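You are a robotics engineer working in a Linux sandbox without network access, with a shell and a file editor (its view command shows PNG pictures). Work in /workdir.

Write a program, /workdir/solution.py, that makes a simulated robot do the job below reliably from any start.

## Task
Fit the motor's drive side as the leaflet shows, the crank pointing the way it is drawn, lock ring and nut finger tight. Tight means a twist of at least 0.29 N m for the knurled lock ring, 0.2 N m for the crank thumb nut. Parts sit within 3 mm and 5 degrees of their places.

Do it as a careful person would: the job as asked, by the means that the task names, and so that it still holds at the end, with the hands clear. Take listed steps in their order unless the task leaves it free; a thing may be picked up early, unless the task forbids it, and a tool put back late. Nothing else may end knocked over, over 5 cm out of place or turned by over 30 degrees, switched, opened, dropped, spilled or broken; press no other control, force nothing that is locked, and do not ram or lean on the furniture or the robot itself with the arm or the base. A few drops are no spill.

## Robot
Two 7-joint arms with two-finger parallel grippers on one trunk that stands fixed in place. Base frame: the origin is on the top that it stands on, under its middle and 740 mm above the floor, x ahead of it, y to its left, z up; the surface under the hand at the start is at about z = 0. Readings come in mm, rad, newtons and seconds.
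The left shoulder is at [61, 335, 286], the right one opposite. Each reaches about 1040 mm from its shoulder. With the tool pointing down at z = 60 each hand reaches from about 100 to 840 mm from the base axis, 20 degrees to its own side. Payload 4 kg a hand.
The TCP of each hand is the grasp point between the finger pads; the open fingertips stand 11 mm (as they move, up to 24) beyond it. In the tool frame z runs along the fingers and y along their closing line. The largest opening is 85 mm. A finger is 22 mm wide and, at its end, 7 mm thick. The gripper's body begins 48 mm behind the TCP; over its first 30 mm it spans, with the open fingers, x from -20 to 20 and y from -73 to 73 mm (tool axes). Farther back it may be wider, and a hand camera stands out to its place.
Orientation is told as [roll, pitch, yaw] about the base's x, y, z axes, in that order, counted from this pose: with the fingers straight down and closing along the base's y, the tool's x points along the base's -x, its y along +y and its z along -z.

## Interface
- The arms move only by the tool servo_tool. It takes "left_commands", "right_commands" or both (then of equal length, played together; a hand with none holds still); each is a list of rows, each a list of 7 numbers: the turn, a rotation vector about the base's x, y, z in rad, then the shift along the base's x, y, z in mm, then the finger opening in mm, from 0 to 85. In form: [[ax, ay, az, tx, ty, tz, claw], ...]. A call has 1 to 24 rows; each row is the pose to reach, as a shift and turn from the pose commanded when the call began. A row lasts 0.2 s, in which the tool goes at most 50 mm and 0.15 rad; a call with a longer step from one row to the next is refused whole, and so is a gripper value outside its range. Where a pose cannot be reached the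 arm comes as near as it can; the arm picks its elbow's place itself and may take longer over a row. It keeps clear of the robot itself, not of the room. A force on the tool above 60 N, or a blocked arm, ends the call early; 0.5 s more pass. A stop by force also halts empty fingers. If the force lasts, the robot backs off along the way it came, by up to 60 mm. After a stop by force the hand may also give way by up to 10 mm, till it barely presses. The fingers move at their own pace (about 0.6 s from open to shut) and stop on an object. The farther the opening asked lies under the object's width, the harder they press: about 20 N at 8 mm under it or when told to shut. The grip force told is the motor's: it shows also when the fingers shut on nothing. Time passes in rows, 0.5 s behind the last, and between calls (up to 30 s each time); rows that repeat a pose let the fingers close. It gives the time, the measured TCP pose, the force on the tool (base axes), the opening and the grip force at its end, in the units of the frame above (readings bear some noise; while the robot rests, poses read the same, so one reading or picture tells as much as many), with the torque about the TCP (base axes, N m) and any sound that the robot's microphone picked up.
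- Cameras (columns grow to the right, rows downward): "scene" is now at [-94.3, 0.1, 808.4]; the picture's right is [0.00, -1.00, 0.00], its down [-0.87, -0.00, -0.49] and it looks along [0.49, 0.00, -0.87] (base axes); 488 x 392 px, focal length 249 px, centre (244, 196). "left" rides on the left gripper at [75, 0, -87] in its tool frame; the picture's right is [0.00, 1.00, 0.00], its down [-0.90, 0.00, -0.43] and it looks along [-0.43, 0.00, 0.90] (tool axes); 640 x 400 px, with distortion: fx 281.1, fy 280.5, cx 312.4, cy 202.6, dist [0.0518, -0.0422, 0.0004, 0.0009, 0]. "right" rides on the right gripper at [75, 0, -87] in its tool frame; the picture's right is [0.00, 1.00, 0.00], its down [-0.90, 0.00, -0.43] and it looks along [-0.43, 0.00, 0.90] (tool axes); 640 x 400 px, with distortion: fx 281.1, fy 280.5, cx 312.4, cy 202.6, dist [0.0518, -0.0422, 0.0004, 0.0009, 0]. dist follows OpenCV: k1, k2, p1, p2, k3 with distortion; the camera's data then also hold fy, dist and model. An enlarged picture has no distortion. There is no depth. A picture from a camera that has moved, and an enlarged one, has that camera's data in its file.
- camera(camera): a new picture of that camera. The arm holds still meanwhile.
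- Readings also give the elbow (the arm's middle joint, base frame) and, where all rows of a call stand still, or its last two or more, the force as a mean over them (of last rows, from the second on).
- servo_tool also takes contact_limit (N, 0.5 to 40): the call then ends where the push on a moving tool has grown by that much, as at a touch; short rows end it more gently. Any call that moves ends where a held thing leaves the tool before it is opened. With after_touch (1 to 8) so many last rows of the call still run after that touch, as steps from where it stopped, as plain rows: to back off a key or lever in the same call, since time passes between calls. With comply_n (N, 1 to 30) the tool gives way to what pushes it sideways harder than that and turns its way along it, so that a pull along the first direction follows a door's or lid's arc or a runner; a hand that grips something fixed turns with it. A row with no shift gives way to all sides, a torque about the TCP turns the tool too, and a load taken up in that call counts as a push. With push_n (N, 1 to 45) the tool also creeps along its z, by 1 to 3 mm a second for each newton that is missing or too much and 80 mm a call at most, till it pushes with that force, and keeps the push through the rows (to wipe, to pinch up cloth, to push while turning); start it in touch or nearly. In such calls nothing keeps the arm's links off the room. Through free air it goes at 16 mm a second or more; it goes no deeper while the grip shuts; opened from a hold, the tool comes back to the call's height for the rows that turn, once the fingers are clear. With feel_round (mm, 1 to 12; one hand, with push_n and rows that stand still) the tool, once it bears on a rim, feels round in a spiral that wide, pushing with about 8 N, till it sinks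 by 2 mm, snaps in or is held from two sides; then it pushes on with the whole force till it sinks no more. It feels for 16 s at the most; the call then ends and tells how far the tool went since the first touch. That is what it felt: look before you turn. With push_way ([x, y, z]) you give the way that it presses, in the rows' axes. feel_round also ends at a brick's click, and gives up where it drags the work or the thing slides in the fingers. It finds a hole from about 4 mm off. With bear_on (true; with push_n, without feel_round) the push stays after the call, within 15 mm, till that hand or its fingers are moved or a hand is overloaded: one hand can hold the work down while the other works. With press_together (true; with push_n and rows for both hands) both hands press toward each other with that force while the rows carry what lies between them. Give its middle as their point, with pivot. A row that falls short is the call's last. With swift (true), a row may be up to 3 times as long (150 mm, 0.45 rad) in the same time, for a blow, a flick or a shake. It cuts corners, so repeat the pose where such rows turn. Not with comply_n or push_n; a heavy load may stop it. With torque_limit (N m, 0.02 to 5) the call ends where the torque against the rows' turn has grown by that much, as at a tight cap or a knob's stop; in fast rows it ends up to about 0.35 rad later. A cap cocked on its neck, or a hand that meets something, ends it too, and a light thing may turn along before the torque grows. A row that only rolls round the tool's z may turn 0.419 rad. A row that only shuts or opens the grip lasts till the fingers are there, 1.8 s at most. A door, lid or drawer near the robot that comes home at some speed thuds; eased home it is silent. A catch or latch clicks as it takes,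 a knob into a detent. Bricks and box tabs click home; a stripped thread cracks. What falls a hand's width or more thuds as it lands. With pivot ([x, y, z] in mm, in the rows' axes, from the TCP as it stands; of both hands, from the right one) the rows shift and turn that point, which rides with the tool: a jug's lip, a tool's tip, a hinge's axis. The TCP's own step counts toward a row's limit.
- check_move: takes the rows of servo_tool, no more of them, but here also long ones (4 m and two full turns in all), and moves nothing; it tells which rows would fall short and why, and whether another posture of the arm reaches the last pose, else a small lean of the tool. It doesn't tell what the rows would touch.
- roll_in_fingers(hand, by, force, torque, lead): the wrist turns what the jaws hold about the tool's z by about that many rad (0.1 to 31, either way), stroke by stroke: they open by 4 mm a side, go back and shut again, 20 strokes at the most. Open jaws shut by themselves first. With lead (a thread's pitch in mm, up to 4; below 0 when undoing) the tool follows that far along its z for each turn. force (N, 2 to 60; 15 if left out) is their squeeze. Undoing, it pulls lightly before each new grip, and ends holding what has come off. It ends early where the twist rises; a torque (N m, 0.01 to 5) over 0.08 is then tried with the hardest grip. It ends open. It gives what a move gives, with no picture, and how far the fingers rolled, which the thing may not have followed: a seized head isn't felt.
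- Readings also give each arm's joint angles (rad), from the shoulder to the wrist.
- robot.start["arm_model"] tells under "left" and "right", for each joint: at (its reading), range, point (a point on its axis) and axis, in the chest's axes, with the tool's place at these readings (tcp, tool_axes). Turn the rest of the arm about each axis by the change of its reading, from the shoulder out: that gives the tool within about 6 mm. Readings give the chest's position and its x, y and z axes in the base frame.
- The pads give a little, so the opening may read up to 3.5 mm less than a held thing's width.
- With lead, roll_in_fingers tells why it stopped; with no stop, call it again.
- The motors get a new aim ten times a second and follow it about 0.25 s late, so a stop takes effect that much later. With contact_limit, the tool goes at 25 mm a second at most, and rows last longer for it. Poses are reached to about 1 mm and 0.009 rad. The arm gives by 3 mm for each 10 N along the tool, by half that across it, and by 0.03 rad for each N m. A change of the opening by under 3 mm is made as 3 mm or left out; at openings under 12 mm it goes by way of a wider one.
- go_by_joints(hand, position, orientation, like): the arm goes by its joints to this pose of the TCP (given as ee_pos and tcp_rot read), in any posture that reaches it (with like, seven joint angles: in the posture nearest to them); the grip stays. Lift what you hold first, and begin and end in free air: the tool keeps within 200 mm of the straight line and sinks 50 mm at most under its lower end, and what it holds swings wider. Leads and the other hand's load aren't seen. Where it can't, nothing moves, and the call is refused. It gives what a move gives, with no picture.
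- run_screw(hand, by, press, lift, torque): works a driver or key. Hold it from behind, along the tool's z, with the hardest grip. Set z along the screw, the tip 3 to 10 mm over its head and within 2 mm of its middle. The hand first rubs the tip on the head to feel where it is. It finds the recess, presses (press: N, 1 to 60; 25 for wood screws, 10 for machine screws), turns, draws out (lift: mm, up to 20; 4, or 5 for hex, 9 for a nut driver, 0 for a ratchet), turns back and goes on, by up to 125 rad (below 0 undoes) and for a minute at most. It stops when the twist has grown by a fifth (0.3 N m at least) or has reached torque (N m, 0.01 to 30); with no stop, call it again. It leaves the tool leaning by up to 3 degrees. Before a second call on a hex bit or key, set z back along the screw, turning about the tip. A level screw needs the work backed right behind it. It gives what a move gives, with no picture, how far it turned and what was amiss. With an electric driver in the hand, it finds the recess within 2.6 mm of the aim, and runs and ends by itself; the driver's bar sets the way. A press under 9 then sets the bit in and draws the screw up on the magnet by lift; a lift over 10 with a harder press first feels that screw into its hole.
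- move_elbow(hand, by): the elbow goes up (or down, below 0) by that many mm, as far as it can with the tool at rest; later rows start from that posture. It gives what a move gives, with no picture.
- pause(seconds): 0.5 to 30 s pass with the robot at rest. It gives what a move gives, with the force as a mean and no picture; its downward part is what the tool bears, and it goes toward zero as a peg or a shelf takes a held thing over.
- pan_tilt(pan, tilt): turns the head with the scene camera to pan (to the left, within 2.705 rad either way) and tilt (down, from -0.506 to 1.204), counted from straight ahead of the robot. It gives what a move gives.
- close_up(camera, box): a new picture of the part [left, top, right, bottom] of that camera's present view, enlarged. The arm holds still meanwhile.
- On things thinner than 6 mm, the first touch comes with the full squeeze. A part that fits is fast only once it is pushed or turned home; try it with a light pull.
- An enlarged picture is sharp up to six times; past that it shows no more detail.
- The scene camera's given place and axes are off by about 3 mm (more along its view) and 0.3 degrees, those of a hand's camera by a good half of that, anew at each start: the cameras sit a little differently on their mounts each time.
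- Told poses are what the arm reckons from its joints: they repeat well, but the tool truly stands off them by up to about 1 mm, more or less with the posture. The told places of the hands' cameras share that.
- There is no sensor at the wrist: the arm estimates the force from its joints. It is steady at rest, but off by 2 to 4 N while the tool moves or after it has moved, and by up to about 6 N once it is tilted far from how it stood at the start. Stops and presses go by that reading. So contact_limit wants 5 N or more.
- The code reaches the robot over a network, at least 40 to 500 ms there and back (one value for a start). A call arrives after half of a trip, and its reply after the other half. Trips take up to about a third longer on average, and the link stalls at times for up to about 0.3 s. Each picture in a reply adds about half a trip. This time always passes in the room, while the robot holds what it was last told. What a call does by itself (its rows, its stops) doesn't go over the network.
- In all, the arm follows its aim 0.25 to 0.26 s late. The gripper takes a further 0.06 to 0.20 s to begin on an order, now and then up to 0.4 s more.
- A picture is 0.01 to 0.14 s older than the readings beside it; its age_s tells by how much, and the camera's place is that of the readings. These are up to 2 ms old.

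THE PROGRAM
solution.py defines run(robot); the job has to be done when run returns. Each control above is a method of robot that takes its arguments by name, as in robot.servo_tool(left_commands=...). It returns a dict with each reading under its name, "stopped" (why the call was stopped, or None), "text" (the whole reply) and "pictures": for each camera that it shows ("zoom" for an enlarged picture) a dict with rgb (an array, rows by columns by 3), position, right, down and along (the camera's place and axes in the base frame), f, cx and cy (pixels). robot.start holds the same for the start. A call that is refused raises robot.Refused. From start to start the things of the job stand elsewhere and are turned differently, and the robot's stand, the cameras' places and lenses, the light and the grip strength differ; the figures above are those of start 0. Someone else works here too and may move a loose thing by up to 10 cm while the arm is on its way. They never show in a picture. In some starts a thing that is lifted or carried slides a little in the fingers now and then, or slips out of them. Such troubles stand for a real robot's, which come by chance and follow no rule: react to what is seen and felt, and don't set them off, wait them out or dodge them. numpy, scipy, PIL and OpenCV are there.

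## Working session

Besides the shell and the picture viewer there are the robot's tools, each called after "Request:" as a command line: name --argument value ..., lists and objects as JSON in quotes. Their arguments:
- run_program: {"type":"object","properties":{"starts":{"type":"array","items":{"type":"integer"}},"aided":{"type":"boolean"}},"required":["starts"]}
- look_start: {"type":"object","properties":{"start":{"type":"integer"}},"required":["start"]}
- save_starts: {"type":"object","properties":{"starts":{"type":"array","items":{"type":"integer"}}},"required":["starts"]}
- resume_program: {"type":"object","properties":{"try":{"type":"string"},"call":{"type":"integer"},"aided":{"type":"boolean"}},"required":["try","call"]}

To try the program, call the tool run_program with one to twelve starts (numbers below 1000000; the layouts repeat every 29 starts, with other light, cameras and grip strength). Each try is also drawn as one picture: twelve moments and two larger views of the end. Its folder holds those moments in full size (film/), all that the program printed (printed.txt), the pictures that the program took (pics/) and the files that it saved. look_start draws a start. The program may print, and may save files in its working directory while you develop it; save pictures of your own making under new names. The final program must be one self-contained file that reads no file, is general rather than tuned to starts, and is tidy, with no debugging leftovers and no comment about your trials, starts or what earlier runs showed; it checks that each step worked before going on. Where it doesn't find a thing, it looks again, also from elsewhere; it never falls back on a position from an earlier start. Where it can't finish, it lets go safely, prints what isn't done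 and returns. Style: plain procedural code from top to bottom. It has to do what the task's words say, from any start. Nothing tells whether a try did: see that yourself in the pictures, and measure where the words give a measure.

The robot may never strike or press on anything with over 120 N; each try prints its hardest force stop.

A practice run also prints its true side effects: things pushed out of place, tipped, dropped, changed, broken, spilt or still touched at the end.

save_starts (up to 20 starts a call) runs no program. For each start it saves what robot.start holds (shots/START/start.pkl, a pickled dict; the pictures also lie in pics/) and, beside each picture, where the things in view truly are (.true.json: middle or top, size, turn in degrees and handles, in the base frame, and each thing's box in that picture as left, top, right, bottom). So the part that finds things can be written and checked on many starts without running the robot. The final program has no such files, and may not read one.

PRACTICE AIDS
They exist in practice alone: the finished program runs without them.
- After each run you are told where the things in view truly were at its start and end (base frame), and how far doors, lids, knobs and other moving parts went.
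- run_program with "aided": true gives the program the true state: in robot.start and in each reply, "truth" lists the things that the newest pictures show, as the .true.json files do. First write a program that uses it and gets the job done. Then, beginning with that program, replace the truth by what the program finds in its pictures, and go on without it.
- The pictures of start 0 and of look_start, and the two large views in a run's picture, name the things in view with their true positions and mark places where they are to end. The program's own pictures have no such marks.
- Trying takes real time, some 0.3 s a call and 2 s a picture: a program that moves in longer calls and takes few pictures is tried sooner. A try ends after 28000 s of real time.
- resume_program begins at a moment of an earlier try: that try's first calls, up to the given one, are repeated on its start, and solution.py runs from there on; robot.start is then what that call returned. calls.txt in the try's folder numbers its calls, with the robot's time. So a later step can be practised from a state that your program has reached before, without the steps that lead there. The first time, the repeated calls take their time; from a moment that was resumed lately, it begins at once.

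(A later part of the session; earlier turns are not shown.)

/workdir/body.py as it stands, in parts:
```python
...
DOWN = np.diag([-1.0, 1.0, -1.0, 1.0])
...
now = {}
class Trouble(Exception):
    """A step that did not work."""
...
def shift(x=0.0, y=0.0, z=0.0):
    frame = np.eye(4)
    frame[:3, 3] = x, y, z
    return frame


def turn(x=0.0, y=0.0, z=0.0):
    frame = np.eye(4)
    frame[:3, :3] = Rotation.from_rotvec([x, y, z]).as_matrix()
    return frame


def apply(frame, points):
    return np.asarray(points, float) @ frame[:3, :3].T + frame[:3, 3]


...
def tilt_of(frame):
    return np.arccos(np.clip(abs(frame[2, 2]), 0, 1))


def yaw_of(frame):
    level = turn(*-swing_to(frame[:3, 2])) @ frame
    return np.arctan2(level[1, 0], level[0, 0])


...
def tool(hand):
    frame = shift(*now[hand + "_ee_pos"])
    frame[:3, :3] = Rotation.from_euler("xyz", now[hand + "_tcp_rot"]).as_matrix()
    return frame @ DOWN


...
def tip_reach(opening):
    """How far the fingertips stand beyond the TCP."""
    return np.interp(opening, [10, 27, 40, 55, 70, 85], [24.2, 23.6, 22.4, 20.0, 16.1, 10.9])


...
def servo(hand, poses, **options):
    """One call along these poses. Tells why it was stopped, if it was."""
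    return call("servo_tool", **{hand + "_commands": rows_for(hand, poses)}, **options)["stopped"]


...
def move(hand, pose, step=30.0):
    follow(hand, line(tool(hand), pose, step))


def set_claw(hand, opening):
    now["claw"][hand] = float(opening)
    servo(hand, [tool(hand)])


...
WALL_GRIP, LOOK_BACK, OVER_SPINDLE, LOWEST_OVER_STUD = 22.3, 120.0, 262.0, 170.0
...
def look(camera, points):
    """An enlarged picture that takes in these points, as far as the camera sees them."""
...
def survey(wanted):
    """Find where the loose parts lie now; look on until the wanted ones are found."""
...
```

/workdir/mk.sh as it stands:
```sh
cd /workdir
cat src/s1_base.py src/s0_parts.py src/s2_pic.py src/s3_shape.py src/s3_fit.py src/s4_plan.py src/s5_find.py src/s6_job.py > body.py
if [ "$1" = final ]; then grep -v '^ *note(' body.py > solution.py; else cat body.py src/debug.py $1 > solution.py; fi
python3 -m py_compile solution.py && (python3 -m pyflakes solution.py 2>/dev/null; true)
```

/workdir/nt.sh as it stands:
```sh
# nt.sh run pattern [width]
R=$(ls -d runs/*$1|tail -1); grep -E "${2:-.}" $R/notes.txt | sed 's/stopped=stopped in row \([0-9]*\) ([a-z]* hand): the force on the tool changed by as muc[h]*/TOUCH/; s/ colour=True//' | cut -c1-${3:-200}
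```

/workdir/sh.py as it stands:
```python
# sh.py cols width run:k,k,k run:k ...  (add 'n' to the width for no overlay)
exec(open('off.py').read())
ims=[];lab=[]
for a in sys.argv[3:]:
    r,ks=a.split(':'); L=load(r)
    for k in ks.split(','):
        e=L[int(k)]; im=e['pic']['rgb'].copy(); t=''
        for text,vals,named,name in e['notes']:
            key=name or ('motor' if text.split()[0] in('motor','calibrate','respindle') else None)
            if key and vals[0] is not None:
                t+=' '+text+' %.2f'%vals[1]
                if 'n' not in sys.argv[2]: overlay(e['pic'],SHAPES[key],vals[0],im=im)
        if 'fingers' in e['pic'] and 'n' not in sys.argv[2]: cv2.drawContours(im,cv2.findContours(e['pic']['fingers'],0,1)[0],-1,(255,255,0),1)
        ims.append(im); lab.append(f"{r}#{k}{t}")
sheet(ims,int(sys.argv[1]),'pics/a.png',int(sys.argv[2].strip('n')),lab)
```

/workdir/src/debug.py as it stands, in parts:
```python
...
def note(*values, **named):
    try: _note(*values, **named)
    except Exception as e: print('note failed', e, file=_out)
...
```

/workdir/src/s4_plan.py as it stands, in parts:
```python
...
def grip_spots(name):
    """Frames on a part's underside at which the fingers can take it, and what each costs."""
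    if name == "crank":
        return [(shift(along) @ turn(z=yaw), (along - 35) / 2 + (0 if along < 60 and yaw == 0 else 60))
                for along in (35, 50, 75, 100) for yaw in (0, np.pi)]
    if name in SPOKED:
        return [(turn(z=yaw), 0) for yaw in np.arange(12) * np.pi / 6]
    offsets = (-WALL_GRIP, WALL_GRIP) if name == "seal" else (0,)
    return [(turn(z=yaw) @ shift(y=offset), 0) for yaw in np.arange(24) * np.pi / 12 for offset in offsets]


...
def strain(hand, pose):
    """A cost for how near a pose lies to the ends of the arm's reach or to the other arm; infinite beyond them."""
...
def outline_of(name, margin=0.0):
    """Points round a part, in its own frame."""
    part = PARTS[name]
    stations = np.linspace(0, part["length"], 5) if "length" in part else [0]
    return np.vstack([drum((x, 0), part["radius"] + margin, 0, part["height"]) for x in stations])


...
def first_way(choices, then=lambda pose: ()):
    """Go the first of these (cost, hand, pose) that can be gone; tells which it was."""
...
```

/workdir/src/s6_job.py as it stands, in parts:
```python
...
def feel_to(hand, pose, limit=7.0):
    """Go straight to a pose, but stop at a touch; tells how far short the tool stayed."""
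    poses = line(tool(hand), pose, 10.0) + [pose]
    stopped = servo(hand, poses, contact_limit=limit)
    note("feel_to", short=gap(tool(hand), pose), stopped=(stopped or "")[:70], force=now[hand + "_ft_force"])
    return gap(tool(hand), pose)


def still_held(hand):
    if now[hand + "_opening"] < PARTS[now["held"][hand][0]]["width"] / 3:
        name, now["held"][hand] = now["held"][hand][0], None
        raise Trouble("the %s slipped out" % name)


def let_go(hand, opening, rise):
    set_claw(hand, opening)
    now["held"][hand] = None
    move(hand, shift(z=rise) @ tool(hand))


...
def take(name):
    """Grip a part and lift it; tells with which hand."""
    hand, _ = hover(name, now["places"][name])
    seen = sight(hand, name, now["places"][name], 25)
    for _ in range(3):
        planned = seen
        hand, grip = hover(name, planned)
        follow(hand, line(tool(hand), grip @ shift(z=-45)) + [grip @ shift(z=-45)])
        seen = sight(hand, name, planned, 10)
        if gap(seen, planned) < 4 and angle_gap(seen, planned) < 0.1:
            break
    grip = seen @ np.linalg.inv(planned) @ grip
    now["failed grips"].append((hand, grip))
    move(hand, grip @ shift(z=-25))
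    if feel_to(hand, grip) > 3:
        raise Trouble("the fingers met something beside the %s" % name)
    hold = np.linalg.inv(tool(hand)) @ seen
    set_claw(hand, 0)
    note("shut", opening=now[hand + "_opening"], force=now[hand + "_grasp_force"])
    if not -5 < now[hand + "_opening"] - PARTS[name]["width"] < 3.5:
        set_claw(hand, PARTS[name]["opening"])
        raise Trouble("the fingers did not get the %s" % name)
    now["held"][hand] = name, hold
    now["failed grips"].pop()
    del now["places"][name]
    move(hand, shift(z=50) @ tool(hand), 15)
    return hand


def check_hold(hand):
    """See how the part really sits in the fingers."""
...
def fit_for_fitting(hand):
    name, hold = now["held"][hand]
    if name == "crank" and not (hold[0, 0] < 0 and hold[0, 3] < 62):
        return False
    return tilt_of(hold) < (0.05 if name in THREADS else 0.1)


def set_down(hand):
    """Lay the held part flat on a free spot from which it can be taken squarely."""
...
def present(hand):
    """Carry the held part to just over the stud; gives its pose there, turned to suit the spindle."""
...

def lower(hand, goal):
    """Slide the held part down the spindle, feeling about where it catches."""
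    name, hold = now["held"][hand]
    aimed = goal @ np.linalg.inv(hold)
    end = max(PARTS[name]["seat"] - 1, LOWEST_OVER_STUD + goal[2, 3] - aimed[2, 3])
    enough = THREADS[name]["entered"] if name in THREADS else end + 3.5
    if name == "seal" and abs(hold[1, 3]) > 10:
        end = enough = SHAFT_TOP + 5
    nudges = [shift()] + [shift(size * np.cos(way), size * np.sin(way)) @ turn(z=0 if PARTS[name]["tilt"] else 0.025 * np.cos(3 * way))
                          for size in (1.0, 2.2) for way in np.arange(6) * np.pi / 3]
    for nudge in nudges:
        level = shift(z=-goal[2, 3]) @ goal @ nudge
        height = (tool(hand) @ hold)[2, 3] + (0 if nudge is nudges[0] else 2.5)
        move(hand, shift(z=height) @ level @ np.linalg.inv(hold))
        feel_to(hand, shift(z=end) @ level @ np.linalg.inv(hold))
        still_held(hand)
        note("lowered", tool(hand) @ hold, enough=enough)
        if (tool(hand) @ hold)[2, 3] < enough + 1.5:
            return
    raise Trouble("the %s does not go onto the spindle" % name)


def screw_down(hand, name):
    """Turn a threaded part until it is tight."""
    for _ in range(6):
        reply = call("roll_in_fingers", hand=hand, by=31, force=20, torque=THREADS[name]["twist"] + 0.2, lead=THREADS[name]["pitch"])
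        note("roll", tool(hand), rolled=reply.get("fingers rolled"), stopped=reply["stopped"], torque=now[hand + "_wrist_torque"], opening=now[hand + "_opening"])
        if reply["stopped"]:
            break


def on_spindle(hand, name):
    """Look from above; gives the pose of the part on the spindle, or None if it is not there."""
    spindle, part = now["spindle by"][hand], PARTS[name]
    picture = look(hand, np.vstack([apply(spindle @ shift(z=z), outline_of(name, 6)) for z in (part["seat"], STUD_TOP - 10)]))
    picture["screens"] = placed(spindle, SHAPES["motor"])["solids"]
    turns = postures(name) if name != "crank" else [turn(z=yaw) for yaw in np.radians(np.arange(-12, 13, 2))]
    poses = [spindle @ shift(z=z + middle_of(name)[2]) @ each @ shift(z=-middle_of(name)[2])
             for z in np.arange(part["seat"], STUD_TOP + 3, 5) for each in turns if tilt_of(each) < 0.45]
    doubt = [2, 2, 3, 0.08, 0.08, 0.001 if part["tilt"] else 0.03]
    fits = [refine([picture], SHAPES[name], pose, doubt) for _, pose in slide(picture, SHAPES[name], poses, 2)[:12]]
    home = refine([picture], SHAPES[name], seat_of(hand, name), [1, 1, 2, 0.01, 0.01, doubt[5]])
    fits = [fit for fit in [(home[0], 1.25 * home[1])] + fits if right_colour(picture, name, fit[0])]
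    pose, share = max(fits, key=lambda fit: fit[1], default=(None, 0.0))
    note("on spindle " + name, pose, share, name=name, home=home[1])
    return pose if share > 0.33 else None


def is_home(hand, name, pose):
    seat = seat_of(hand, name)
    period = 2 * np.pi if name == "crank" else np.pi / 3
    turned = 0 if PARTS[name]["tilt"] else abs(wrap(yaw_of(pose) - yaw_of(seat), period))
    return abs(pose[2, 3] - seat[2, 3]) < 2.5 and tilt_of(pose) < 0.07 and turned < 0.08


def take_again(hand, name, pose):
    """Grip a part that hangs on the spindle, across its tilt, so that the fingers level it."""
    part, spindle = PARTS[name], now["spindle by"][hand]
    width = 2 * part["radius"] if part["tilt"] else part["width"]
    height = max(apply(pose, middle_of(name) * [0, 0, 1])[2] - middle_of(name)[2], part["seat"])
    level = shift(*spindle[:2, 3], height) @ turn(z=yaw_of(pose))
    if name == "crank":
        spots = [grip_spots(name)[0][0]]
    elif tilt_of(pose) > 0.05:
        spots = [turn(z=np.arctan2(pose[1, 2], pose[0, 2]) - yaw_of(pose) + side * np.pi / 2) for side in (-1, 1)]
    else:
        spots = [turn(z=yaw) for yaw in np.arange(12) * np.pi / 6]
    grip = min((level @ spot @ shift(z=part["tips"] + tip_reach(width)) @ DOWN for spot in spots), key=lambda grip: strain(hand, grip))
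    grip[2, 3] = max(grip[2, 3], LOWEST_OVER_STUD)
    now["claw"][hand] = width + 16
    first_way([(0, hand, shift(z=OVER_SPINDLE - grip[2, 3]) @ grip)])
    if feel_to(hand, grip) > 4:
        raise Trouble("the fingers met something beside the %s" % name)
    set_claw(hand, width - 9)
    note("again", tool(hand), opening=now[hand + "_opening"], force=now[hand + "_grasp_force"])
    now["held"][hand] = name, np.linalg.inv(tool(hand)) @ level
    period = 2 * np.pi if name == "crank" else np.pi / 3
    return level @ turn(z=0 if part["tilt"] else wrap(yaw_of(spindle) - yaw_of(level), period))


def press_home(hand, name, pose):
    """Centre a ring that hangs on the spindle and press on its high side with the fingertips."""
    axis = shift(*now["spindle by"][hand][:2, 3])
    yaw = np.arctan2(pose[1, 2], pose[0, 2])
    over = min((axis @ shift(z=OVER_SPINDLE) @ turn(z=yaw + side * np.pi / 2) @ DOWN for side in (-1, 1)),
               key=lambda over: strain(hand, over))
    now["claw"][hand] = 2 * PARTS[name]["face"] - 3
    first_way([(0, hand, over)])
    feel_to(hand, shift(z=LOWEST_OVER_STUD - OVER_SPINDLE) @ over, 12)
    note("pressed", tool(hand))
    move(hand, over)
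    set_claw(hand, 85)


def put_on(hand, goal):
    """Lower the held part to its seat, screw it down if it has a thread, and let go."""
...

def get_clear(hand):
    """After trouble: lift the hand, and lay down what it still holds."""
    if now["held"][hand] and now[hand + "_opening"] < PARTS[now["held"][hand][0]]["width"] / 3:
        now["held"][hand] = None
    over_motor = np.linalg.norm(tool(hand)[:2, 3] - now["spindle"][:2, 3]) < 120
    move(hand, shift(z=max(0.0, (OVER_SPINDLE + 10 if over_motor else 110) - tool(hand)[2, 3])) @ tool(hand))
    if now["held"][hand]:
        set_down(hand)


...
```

View /workdir/pics/a.png

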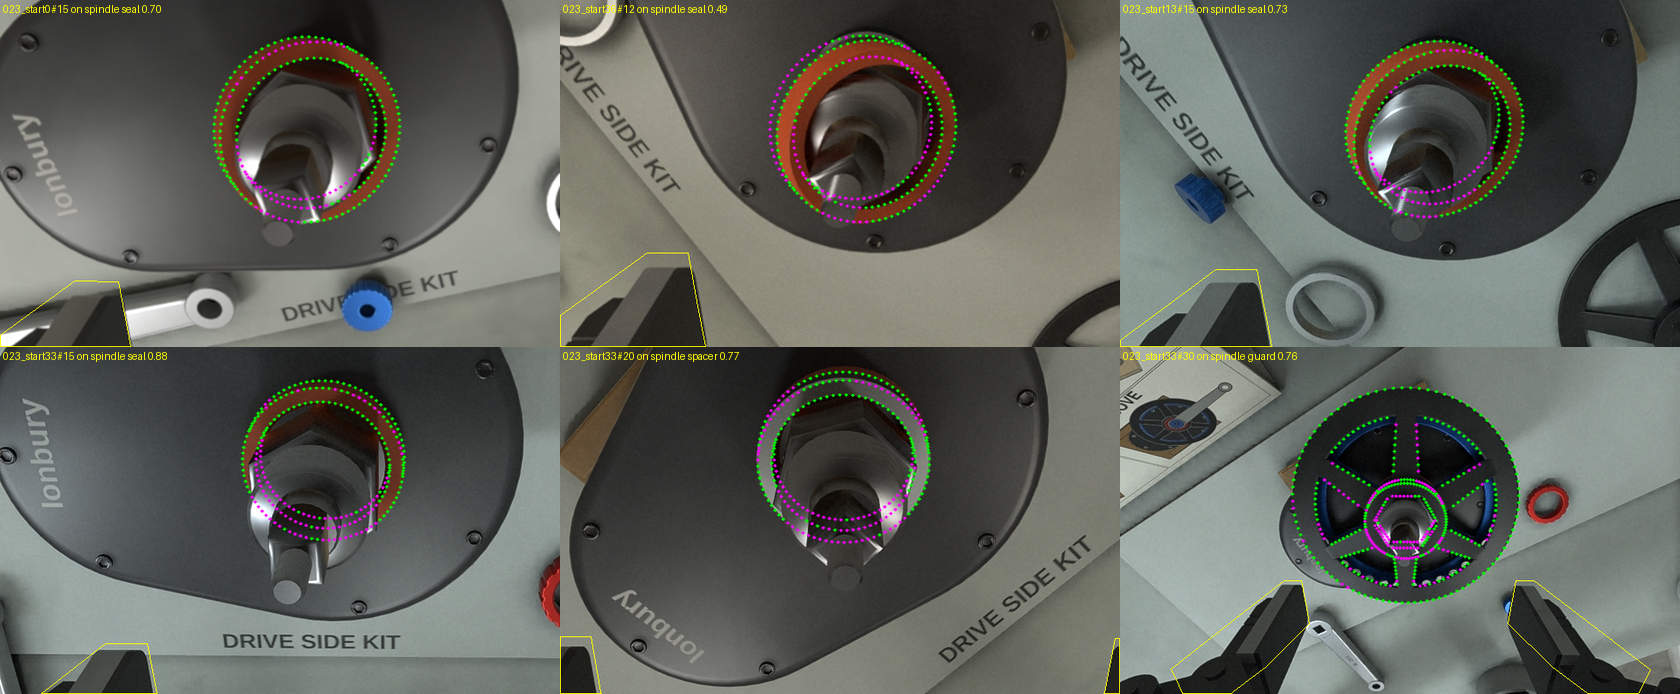

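```bash
cd /workdir && sed -i 's/if key and vals\[0\] is not None:/if key and len(vals)>1 and vals[0] is not None:/' sh.py && cat > src/s0_parts.py <<'E'

BOARD_TOP, PLATE_TOP, HEX_TOP, THREAD_TOP, SHAFT_TOP, SQUARE_TOP, STUD_TOP = 9.0, 127.0, 163.0, 177.0, 187.0, 202.4, 216.0
LOOK_BACK, OVER_SPINDLE, LOWEST_OVER_STUD = 120.0, 262.0, 170.0
SPOKED = ("chainring", "guard")
FINDING_ORDER = ("chainring", "guard", "seal", "lock ring", "nut", "bush", "crank", "spacer")
THREADS = {"lock ring": {"pitch": 1.0, "twist": 0.29}, "nut": {"pitch": 1.25, "twist": 0.2}}

# The parts in the leaflet's order, in mm. seat: the underside's height when fitted; entry: where its close fit begins.
# face, tint: radius and colour of the top face; tilt: how far a ring may tip over an edge, 0 for parts that have a heading.
# width, opening: of the fingers in and before the grip; tips, grip top: the heights between which they may hold it.
PARTS = {
    "seal": {"seat": 127.5, "entry": HEX_TOP, "radius": 26.0, "height": 9.0, "face": 23.7, "tint": (0.67, -0.32), "tilt": 0.4,
             "width": 29.0, "opening": 64.0, "tips": 0.8, "grip top": 9.0},
    "spacer": {"seat": 136.0, "entry": HEX_TOP, "radius": 26.0, "height": 9.0, "face": 23.7, "tint": (0.0, 0.0), "tilt": 0.4,
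               "width": 52.0, "opening": 64.0, "tips": 0.8, "grip top": 9.0},
    "chainring": {"seat": 131.5, "entry": HEX_TOP - 13, "radius": 75.0, "height": 23.0, "face": 24.5, "tint": (-0.74, 0.62), "tilt": 0.0,
                  "width": 55.9, "opening": 66.0, "tips": 14.5, "grip top": 23.0},
    "guard": {"seat": 143.0, "entry": HEX_TOP - 12, "radius": 82.0, "height": 22.0, "face": 24.5, "tint": (0.0, 0.0), "tilt": 0.0,
              "width": 55.9, "opening": 66.0, "tips": 14.5, "grip top": 22.0},
    "lock ring": {"seat": 165.5, "entry": THREAD_TOP, "radius": 23.5, "height": 11.0, "face": 19.5, "tint": (1.45, -0.11), "tilt": 0.4,
                  "width": 46.4, "opening": 59.0, "tips": 1.5, "grip top": 11.0},
    "bush": {"seat": 177.0, "entry": SHAFT_TOP, "radius": 14.0, "height": 9.0, "face": 11.7, "tint": (0.27, -0.95), "tilt": 0.6,
             "width": 28.0, "opening": 41.0, "tips": 0.8, "grip top": 9.0},
    "crank": {"seat": 186.0, "entry": SQUARE_TOP, "radius": 17.5, "length": 152.0, "height": 18.0, "face": 13.0, "tint": (0.0, 0.0), "tilt": 0.0,
              "width": 26.0, "opening": 42.0, "tips": 1.0, "grip top": 16.0},
    "nut": {"seat": 204.0, "entry": STUD_TOP, "radius": 13.5, "height": 14.0, "face": 9.0, "tint": (-0.74, 0.62), "tilt": 0.8,
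            "width": 27.0, "opening": 40.0, "tips": 2.0, "grip top": 14.0},
}
E
python3 - <<'E'
s=open('src/s4_plan.py').read()
s=s.replace('''    if name in SPOKED:
        return [(turn(z=yaw), 0) for yaw in np.arange(12) * np.pi / 6]
    offsets = (-WALL_GRIP, WALL_GRIP) if name == "seal" else (0,)
    return [(turn(z=yaw) @ shift(y=offset), 0) for yaw in np.arange(24) * np.pi / 12 for offset in offsets]
''','''    return [(turn(z=yaw), 0) for yaw in np.radians(np.arange(0, 360, 30 if name in SPOKED else 15))]
''')
open('src/s4_plan.py','w').write(s)
s=open('src/s6_job.py').read()
a=s.index('def still_held('); b=s.index('def let_go(')
s=s[:a]+'''def grips_something(hand):
    return now[hand + "_grasp_force"] > 2.2


def still_held(hand):
    if not grips_something(hand):
        raise Trouble("the %s slipped out" % now["held"][hand][0])


def squeezed_seal(hand):
    """The seal gives in the grip; it springs round again once it is on the spindle."""
    return now["held"][hand][0] == "seal" and now[hand + "_opening"] < 48


'''+s[b:]
s=s.replace('''    set_claw(hand, 0)
    note("shut", opening=now[hand + "_opening"], force=now[hand + "_grasp_force"])
    if not -5 < now[hand + "_opening"] - PARTS[name]["width"] < 3.5:''','''    set_claw(hand, PARTS[name]["width"] - (3 if name == "seal" else 11))
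    note("shut", opening=now[hand + "_opening"], force=now[hand + "_grasp_force"])
    if not grips_something(hand) or not -6 < now[hand + "_opening"] - PARTS[name]["width"] < 4:''')
s=s.replace('''    still_held(hand)
    name, hold = now["held"][hand]
    pose, yaw_doubt''','''    still_held(hand)
    if squeezed_seal(hand):
        look(hand, apply(tool(hand) @ now["held"][hand][1], outline_of("seal", 12)))
        return
    name, hold = now["held"][hand]
    pose, yaw_doubt''')
a=s.index('def lower('); b=s.index('def screw_down(')
s=s[:a]+'''def lower(hand, goal):
    """Slide the held part down the spindle, feeling about where it catches."""
    if squeezed_seal(hand):
        feel_to(hand, shift(z=STUD_TOP - 9 - goal[2, 3]) @ goal @ np.linalg.inv(now["held"][hand][1]))
        set_claw(hand, 2 * PARTS["seal"]["radius"] - 11)
        servo(hand, [tool(hand)] * 3)
        if squeezed_seal(hand):
            raise Trouble("the seal has not sprung round")
        check_hold(hand)
    name, hold = now["held"][hand]
    end = max(PARTS[name]["seat"] - 1, LOWEST_OVER_STUD + goal[2, 3] - (goal @ np.linalg.inv(hold))[2, 3])
    enough = PARTS[name]["entry"] - 2 if name in THREADS else end + 4
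    nudges = [shift()] + [shift(size * np.cos(way), size * np.sin(way)) @ turn(z=0 if PARTS[name]["tilt"] else 0.025 * np.cos(3 * way))
                          for size in (1.0, 2.2) for way in np.arange(6) * np.pi / 3]
    for nudge in nudges:
        level = shift(z=-goal[2, 3]) @ goal @ nudge
        height = (tool(hand) @ hold)[2, 3] + (0 if nudge is nudges[0] else 2.5)
        move(hand, shift(z=height) @ level @ np.linalg.inv(hold))
        feel_to(hand, shift(z=end) @ level @ np.linalg.inv(hold))
        still_held(hand)
        note("lowered", tool(hand) @ hold, enough=enough)
        if (tool(hand) @ hold)[2, 3] < enough:
            return
    raise Trouble("the %s does not go onto the spindle" % name)


'''+s[b:]
s=s.replace('''for each in turns if tilt_of(each) < 0.45]''','''for each in turns
             if tilt_of(each) < (0.65 if z > part["entry"] - 12 else 0.01)]''')
a=s.index('def take_again('); b=s.index('def get_clear(')
s=s[:a]+'''def take_again(hand, name, pose):
    """Grip a part that hangs on the spindle, at the two ends of the line about which it is tipped."""
    part = PARTS[name]
    width = 2 * part["radius"] if part["tilt"] else part["width"]
    middle = apply(pose, [0, 0, part["height"] / 2])
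    level = shift(*middle[:2], max(middle[2] - part["height"] / 2, part["seat"])) @ turn(z=yaw_of(pose))
    spots = [spot for spot, cost in grip_spots(name) if cost == 0]
    grips = [level @ spot @ shift(z=part["tips"] + tip_reach(width)) @ DOWN for spot in spots]
    grip = min(grips, key=lambda grip: strain(hand, grip) + 500 * abs(grip[:3, 1] @ pose[:3, 2]))
    grip[2, 3] = max(grip[2, 3], LOWEST_OVER_STUD)
    now["claw"][hand] = width + 16
    first_way([(0, hand, shift(z=OVER_SPINDLE - grip[2, 3]) @ grip)])
    if feel_to(hand, grip) > 4:
        raise Trouble("the fingers met something beside the %s" % name)
    now["held"][hand] = name, np.linalg.inv(tool(hand)) @ pose
    set_claw(hand, width - 11)
    note("again", tool(hand), opening=now[hand + "_opening"], force=now[hand + "_grasp_force"])
    check_hold(hand)


def put_on(hand, goal):
    """Lower the held part to its seat, screw it down if it has a thread, let go and look."""
    name = now["held"][hand][0]
    lower(hand, goal)
    if name in THREADS:
        screw_down(hand, name)
    let_go(hand, now[hand + "_opening"] + 12, OVER_SPINDLE + 10 - tool(hand)[2, 3])
    set_claw(hand, 85)
    pose = on_spindle(hand, name)
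    if pose is None or not is_home(hand, name, pose):
        raise Trouble("the %s is not in its seat" % name)


def fetch(name):
    """Get a loose part square into a hand, by way of a free spot if it lies awkwardly."""
    for _ in range(3):
        if name not in now["places"]:
            survey([name])
        if name not in now["places"]:
            raise Trouble("the %s is not to be seen" % name)
        hand = take(name)
        check_hold(hand)
        if fit_for_fitting(hand):
            return hand
        set_down(hand)
    raise Trouble("the %s does not sit square in the fingers" % name)


def fit(name):
    hand = fetch(name)
    goal = present(hand)
    check_hold(hand)
    put_on(hand, goal)


'''+s[b:]
s=s.replace('''    if now["held"][hand] and now[hand + "_opening"] < PARTS[now["held"][hand][0]]["width"] / 3:
        now["held"][hand] = None
''','''    if not grips_something(hand):
        now["held"][hand] = None
''')
open('src/s6_job.py','w').write(s)
E
sh mk.sh
```

```text
(no output)
```

Request:
run_program --starts '[0,33,36,13]' --aided true

```text
start 0: the program ran to its end; ended at 859 s after 472 calls; force stops 0; side effects: none; picture: runs/026_start0/film.png
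truly, at the start (base frame, mm): dust seal middle [134.0, 231.0, 5.0], turned -19.0 degrees; chainring spacer middle [285.0, -140.0, 14.0], turned -90.0 degrees; dished chainring middle [400.0, 279.0, 21.0], turned 87.0 degrees; chain guard middle [361.0, -331.0, 20.0], turned 120.0 degrees; spindle bush middle [165.0, -300.0, 5.0], turned 49.0 degrees; short crank middle [275.0, 151.0, 18.0], turned -90.0 degrees; knurled lock ring middle [127.0, -134.0, 6.0], turned -114.0 degrees; crank thumb nut middle [251.0, -9.0, 16.0], turned -114.0 degrees; cradled motor middle [405.0, -5.0, 113.0], turned -90.0 degrees; drive kit board middle [375.0, -10.0, 5.0], turned -90.0 degrees; motor leaflet middle [625.0, 256.0, 133.0], turned -90.0 degrees
truly, at the end (base frame, mm): dust seal middle [405.0, -34.0, 131.0], turned -19.0 degrees; chainring spacer middle [405.0, -35.0, 140.0], turned -88.0 degrees; dished chainring middle [405.0, -35.0, 143.0], turned 90.0 degrees; chain guard middle [405.0, -35.0, 154.0], turned 150.0 degrees; spindle bush middle [405.0, -35.0, 183.0], turned -40.0 degrees; short crank middle [405.0, -109.0, 192.0], turned -90.0 degrees; knurled lock ring middle [405.0, -35.0, 171.0], turned -126.0 degrees; crank thumb nut middle [192.0, 26.0, 7.0], turned -164.0 degrees; drive kit board middle [375.0, -10.0, 5.0], turned -90.0 degrees; cradled motor middle [405.0, -5.0, 113.0], turned -90.0 degrees
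END fitted 7 t 859 real 1782 cpu 58

start 33: the program ran to its end; ended at 550 s after 293 calls; force stops 0; side effects: none; picture: runs/026_start33/film.png
truly, at the start (base frame, mm): dust seal middle [158.0, 290.0, 5.0], turned -106.0 degrees; chainring spacer middle [164.0, -164.0, 5.0], turned -112.0 degrees; dished chainring middle [415.0, 307.0, 21.0], turned -106.0 degrees; chain guard middle [460.0, -327.0, 20.0], turned -97.0 degrees; spindle bush middle [278.0, -378.0, 10.0], turned -69.0 degrees; short crank middle [199.0, 181.0, 15.0], turned 180.0 degrees; knurled lock ring middle [289.0, -161.0, 15.0], turned 140.0 degrees; crank thumb nut middle [161.0, -73.0, 7.0], turned 78.0 degrees; cradled motor middle [405.0, -5.0, 113.0], turned -90.0 degrees; motor leaflet middle [632.0, 250.0, 133.0], turned -90.0 degrees; drive kit board middle [375.0, -10.0, 5.0], turned -90.0 degrees
truly, at the end (base frame, mm): dished chainring middle [405.0, -35.0, 143.0], turned -90.0 degrees; chain guard middle [405.0, -35.0, 154.0], turned -30.0 degrees; short crank middle [410.0, -98.0, 171.0], turned -88.0 degrees; knurled lock ring middle [405.0, -35.0, 171.0], turned 130.0 degrees; crank thumb nut middle [161.0, -73.0, 7.0], turned 78.0 degrees; cradled motor middle [405.0, -5.0, 113.0], turned -90.0 degrees; motor leaflet middle [632.0, 250.0, 133.0], turned -90.0 degrees; drive kit board middle [375.0, -10.0, 5.0], turned -90.0 degrees
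END fitted 6 t 550 real 1247 cpu 96

start 36: the program ran to its end; ended at 229 s after 141 calls; force stops 0; side effects: none; picture: runs/026_start36/film.png
truly, at the start (base frame, mm): dust seal middle [296.0, 385.0, 5.0], turned -172.0 degrees; chainring spacer middle [276.0, 50.0, 14.0], turned 134.0 degrees; dished chainring middle [407.0, 240.0, 21.0], turned -3.0 degrees; chain guard middle [429.0, -314.0, 20.0], turned 68.0 degrees; spindle bush middle [158.0, -325.0, 5.0], turned 146.0 degrees; short crank middle [211.0, 176.0, 16.0], turned -170.0 degrees; knurled lock ring middle [202.0, -227.0, 6.0], turned 161.0 degrees; crank thumb nut middle [135.0, -64.0, 7.0], turned 36.0 degrees; cradled motor middle [405.0, -5.0, 113.0], turned -90.0 degrees; drive kit board middle [375.0, -10.0, 5.0], turned -90.0 degrees; motor leaflet middle [623.0, 242.0, 133.0], turned -90.0 degrees
truly, at the end (base frame, mm): dust seal middle [436.0, 286.0, 22.0], turned 98.0 degrees; chainring spacer middle [276.0, 50.0, 14.0], turned 134.0 degrees; dished chainring middle [407.0, 240.0, 21.0], turned -3.0 degrees; chain guard middle [429.0, -314.0, 20.0], turned 68.0 degrees; spindle bush middle [158.0, -325.0, 5.0], turned 146.0 degrees; short crank middle [211.0, 176.0, 16.0], turned -170.0 degrees; knurled lock ring middle [202.0, -227.0, 6.0], turned 161.0 degrees; crank thumb nut middle [135.0, -64.0, 7.0], turned 36.0 degrees; motor leaflet middle [623.0, 242.0, 133.0], turned -90.0 degrees; cradled motor middle [405.0, -5.0, 113.0], turned -90.0 degrees
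END fitted 0 t 229 real 462 cpu 47

start 13: the program ran to its end; ended at 294 s after 221 calls; force stops 0; side effects: none; picture: runs/026_start13/film.png
truly, at the start (base frame, mm): dust seal middle [229.0, 338.0, 10.0], turned 92.0 degrees; chainring spacer middle [251.0, -140.0, 14.0], turned -113.0 degrees; dished chainring middle [431.0, 303.0, 21.0], turned 90.0 degrees; chain guard middle [432.0, -257.0, 20.0], turned -90.0 degrees; spindle bush middle [237.0, -338.0, 12.0], turned -88.0 degrees; short crank middle [226.0, 177.0, 17.0], turned -146.0 degrees; knurled lock ring middle [232.0, -223.0, 12.0], turned -91.0 degrees; crank thumb nut middle [233.0, -47.0, 12.0], turned -135.0 degrees; cradled motor middle [405.0, -5.0, 113.0], turned -90.0 degrees; motor leaflet middle [625.0, 260.0, 133.0], turned -90.0 degrees; drive kit board middle [375.0, -10.0, 5.0], turned -90.0 degrees
truly, at the end (base frame, mm): dust seal middle [405.0, -35.0, 136.0], turned 126.0 degrees; chainring spacer middle [251.0, -140.0, 14.0], turned -113.0 degrees; dished chainring middle [431.0, 303.0, 21.0], turned 90.0 degrees; chain guard middle [432.0, -257.0, 20.0], turned -90.0 degrees; spindle bush middle [237.0, -338.0, 12.0], turned -88.0 degrees; short crank middle [226.0, 177.0, 17.0], turned -146.0 degrees; knurled lock ring middle [232.0, -223.0, 12.0], turned -91.0 degrees; crank thumb nut middle [233.0, -47.0, 12.0], turned -135.0 degrees; motor leaflet middle [625.0, 260.0, 133.0], turned -90.0 degrees; cradled motor middle [405.0, -5.0, 113.0], turned -90.0 degrees
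END fitted 0 t 294 real 639 cpu 62
```

```bash
cd /workdir; for s in 0 33 36 13; do echo == $s; sh nt.sh _start$s "lowered|again|on spindle|roll|TROUBLE|set down|Error|check|failed" 170 | awk '/lowered/{n++; if(n>3) next} !/lowered/{n=0} {print}' | grep -v -E "on spindle (chainring|guard|spacer)"; done
```

```text
== 0
88 #10 set down [162.4 82.7 61.7] tilt(34.9 9.7) yaw 105.1 choices=185 
134 #15 lowered [403.7 -35.6 148.5] tilt(-0.1 -0.1) yaw -0.1 enough=152.60 
138 #16 on spindle seal [404.8 -35.3 129.9] tilt(0.2 0.2) yaw -90.0 0.80 home=0.64  | true [405.0, -34.0, 132.0] t0 y-18.0 err [-0.2 -1.3  2.4]
165 #20 lowered [404.4 -34.7 159.9] tilt(-0.2 -0.2) yaw -0.0 enough=153.51 
168 #20 lowered [405.7 -35.7 153.8] tilt(-0.0 0.0) yaw -0.0 enough=153.51 
171 #20 lowered [405.6 -35.7 153.8] tilt(-0.3 -0.2) yaw -0.1 enough=153.51 
210 #25 lowered [405.0 -34.1 132.3] tilt(0.0 0.2) yaw 30.0 enough=134.50 
248 #30 lowered [404.5 -35.8 143.1] tilt(-0.1 -0.2) yaw 90.3 enough=146.00 
288 #35 lowered [404.8 -34.8 169.8] tilt(-0.3 0.4) yaw -0.1 enough=175.00 
351 #35 roll [405.0 -35.0 189.5] tilt(0.3 -0.1) yaw -70.2 rolled=15.36 stopped=None torque=[0.08, 0.1, 0.12] opening=68.40 
420 #35 roll [405.9 -34.3 188.5] tilt(0.0 -0.2) yaw 15.6 rolled=10.73 stopped=it turns too hard, or the strokes slip, at about 0.40 N m torque=[-0.16, 0.3, 0.21] opening=
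424 #36 on spindle lock ring [404.2 -35.0 166.6] tilt(-0.5 0.4) yaw -89.9 0.70 home=0.56  | true [405.0, -35.0, 171.0] t0 y-126.0 err [-0.8  0.1  1.1]
451 #39 set down [342.1 -277.1 70.5] tilt(34.8 9.5) yaw 105.5 choices=437 
481 #43 lowered [403.9 -35.2 176.7] tilt(-0.1 0.2) yaw 0.3 enough=180.00 
485 #44 on spindle bush [403.9 -34.8 174.6] tilt(-0.1 -0.1) yaw -90.0 1.01 home=0.81  | true [405.0, -35.0, 182.0] t0 y-40.0 err [-1.1  0.3 -2.9]
516 #48 lowered [405.5 -35.5 186.4] tilt(-0.1 -0.3) yaw -90.3 enough=189.00 
521 #49 on spindle crank [404.2 -35.2 187.6] tilt(1.0 0.0) yaw -89.7 0.42 home=0.34  | true [405.0, -109.0, 192.0] t4 y-90.0 err [-0.4 -0.3  3.3]
542 #52 set down [190.1 1.9 65.2] tilt(3.2 2.6) yaw -74.8 choices=845 
581 #55 set down [190.6 0.7 64.8] tilt(3.5 -3.4) yaw -134.9 choices=833 
619 #59 set down [189.5 -0.0 62.6] tilt(-4.5 -5.0) yaw 135.0 choices=778 
624 #59 TROUBLE the nut does not sit square in the fingers 
655 #64 set down [190.4 29.2 69.6] tilt(-7.0 -4.3) yaw 120.0 choices=775 
682 #68 set down [189.9 29.9 64.8] tilt(-7.6 -4.3) yaw 120.1 choices=754 
705 #71 set down [190.5 28.8 67.7] tilt(-7.8 -3.5) yaw 119.8 choices=762 
711 #71 TROUBLE the nut does not sit square in the fingers 
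730 #74 set down [191.2 28.4 68.6] tilt(-7.2 -3.6) yaw 120.0 choices=778 
753 #77 set down [191.4 27.8 69.9] tilt(-7.6 -4.0) yaw 119.8 choices=772 
776 #80 set down [190.5 28.5 69.6] tilt(-7.4 -4.1) yaw 120.2 choices=773 
781 #80 TROUBLE the nut does not sit square in the fingers 
806 #84 set down [190.2 28.6 68.1] tilt(-6.2 -3.6) yaw 119.9 choices=779 
829 #87 set down [191.1 27.4 71.5] tilt(-7.4 -3.9) yaw 120.2 choices=775 
852 #90 set down [190.5 28.5 68.4] tilt(-6.6 -3.6) yaw 120.3 choices=780 
857 #90 TROUBLE the nut does not sit square in the fingers 
== 33
77 #10 set down [135.2 55.0 62.1] tilt(25.5 25.3) yaw 135.0 choices=208 
106 #15 lowered [405.0 -34.7 161.0] tilt(-0.0 0.2) yaw 0.5 enough=152.29 
108 #15 lowered [406.1 -34.0 148.9] tilt(0.1 -0.2) yaw 0.0 enough=152.29 
111 #16 on spindle seal [405.9 -34.1 128.9] tilt(-0.2 0.6) yaw -89.6 0.87 home=0.70  | true [405.0, -35.0, 132.0] t0 y-158.0 err [0.9 0.9 1.4]
132 #20 lowered [405.3 -34.8 148.4] tilt(-0.1 0.3) yaw 0.4 enough=152.54 
160 #25 lowered [406.1 -35.4 135.9] tilt(0.2 -0.3) yaw 30.7 enough=139.98 
189 #30 lowered [405.9 -34.4 142.8] tilt(-0.0 -0.3) yaw 90.1 enough=146.00 
219 #35 lowered [405.8 -36.5 169.7] tilt(0.1 -0.0) yaw 0.3 enough=175.00 
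282 #35 roll [405.1 -34.9 190.6] tilt(-0.1 -0.4) yaw -64.9 rolled=15.01 stopped=None torque=[-0.22, 0.15, -0.05] opening=68.50 
350 #35 roll [404.7 -34.7 189.7] tilt(-0.2 -0.9) yaw 88.9 rolled=10.58 stopped=the twist at the wrist rose to the torque asked for torque=[-0.09, 0.34, 0.01] opening=68.5
353 #36 on spindle lock ring [405.5 -35.6 166.2] tilt(-0.2 0.1) yaw -89.6 0.70 home=0.56  | true [405.0, -35.0, 171.0] t0 y130.0 err [ 0.5 -0.5  0.7]
372 #39 set down [395.2 -449.8 62.6] tilt(-4.3 -12.2) yaw 165.4 choices=635 
397 #43 lowered [405.2 -34.4 177.1] tilt(0.0 0.1) yaw 0.3 enough=180.00 
400 #44 on spindle bush [405.5 -34.6 176.4] tilt(-0.8 0.3) yaw -90.0 0.86 home=0.69  | true [405.0, -35.0, 182.0] t0 y19.0 err [ 0.5  0.5 -1.1]
421 #48 lowered [405.5 -35.3 191.9] tilt(0.4 0.0) yaw -90.1 enough=189.00 
423 #48 lowered [406.1 -35.1 191.3] tilt(-0.1 0.0) yaw -88.7 enough=189.00 
425 #48 lowered [406.4 -34.8 191.1] tilt(0.4 -0.0) yaw -91.2 enough=189.00 
442 #49 on spindle crank [406.0 -34.9 189.9] tilt(0.4 1.6) yaw -84.3 0.23 home=0.18  | true [410.0, -98.0, 171.0] t37 y-88.0 err [  3.6 -10.5  27.1]
442 #49 TROUBLE the crank is not in its seat 
538 #65 TROUBLE no way leads there 
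547 #65 TROUBLE no way leads there 
549 #65 TROUBLE no way leads there 
== 36
75 #10 set down [343.5 418.4 60.8] tilt(6.1 10.4) yaw 150.0 choices=270 
97 #13 TROUBLE the left arm was stopped: stopped in row 15 (left hand): the held thing left the tool; the commanded pose is now the measured one 
206 #39 TROUBLE the seal is not to be seen 
212 #43 TROUBLE no way leads there 
227 #43 TROUBLE no way leads there 
== 13
74 #10 set down [336.9 426.1 60.8] tilt(-31.7 -17.8) yaw -60.4 choices=173 
94 #13 TROUBLE the left arm was stopped: stopped in row 20 (left hand): the held thing left the tool; the commanded pose is now the measured one 
129 #18 set down [191.7 56.6 61.4] tilt(10.4 6.1) yaw 120.1 choices=246 
145 #21 TROUBLE the left arm was stopped: stopped in row 7 (left hand): the held thing left the tool; the commanded pose is now the measured one 
185 #28 lowered [405.6 -33.1 160.7] tilt(0.0 -0.1) yaw 0.4 enough=151.40 
187 #28 lowered [405.8 -33.4 155.1] tilt(0.1 0.0) yaw 0.2 enough=151.40 
189 #28 lowered [406.0 -33.5 154.8] tilt(-0.2 -0.1) yaw 0.2 enough=151.40 
207 #29 on spindle seal [405.4 -32.8 132.8] tilt(0.6 -0.7) yaw -89.8 0.64 home=0.51  | true [405.0, -35.0, 136.0] t172 y126.0 err [0.3 2.2 1.3]
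207 #29 TROUBLE the seal is not in its seat 
292 #55 TROUBLE the seal is not to be seen 
```

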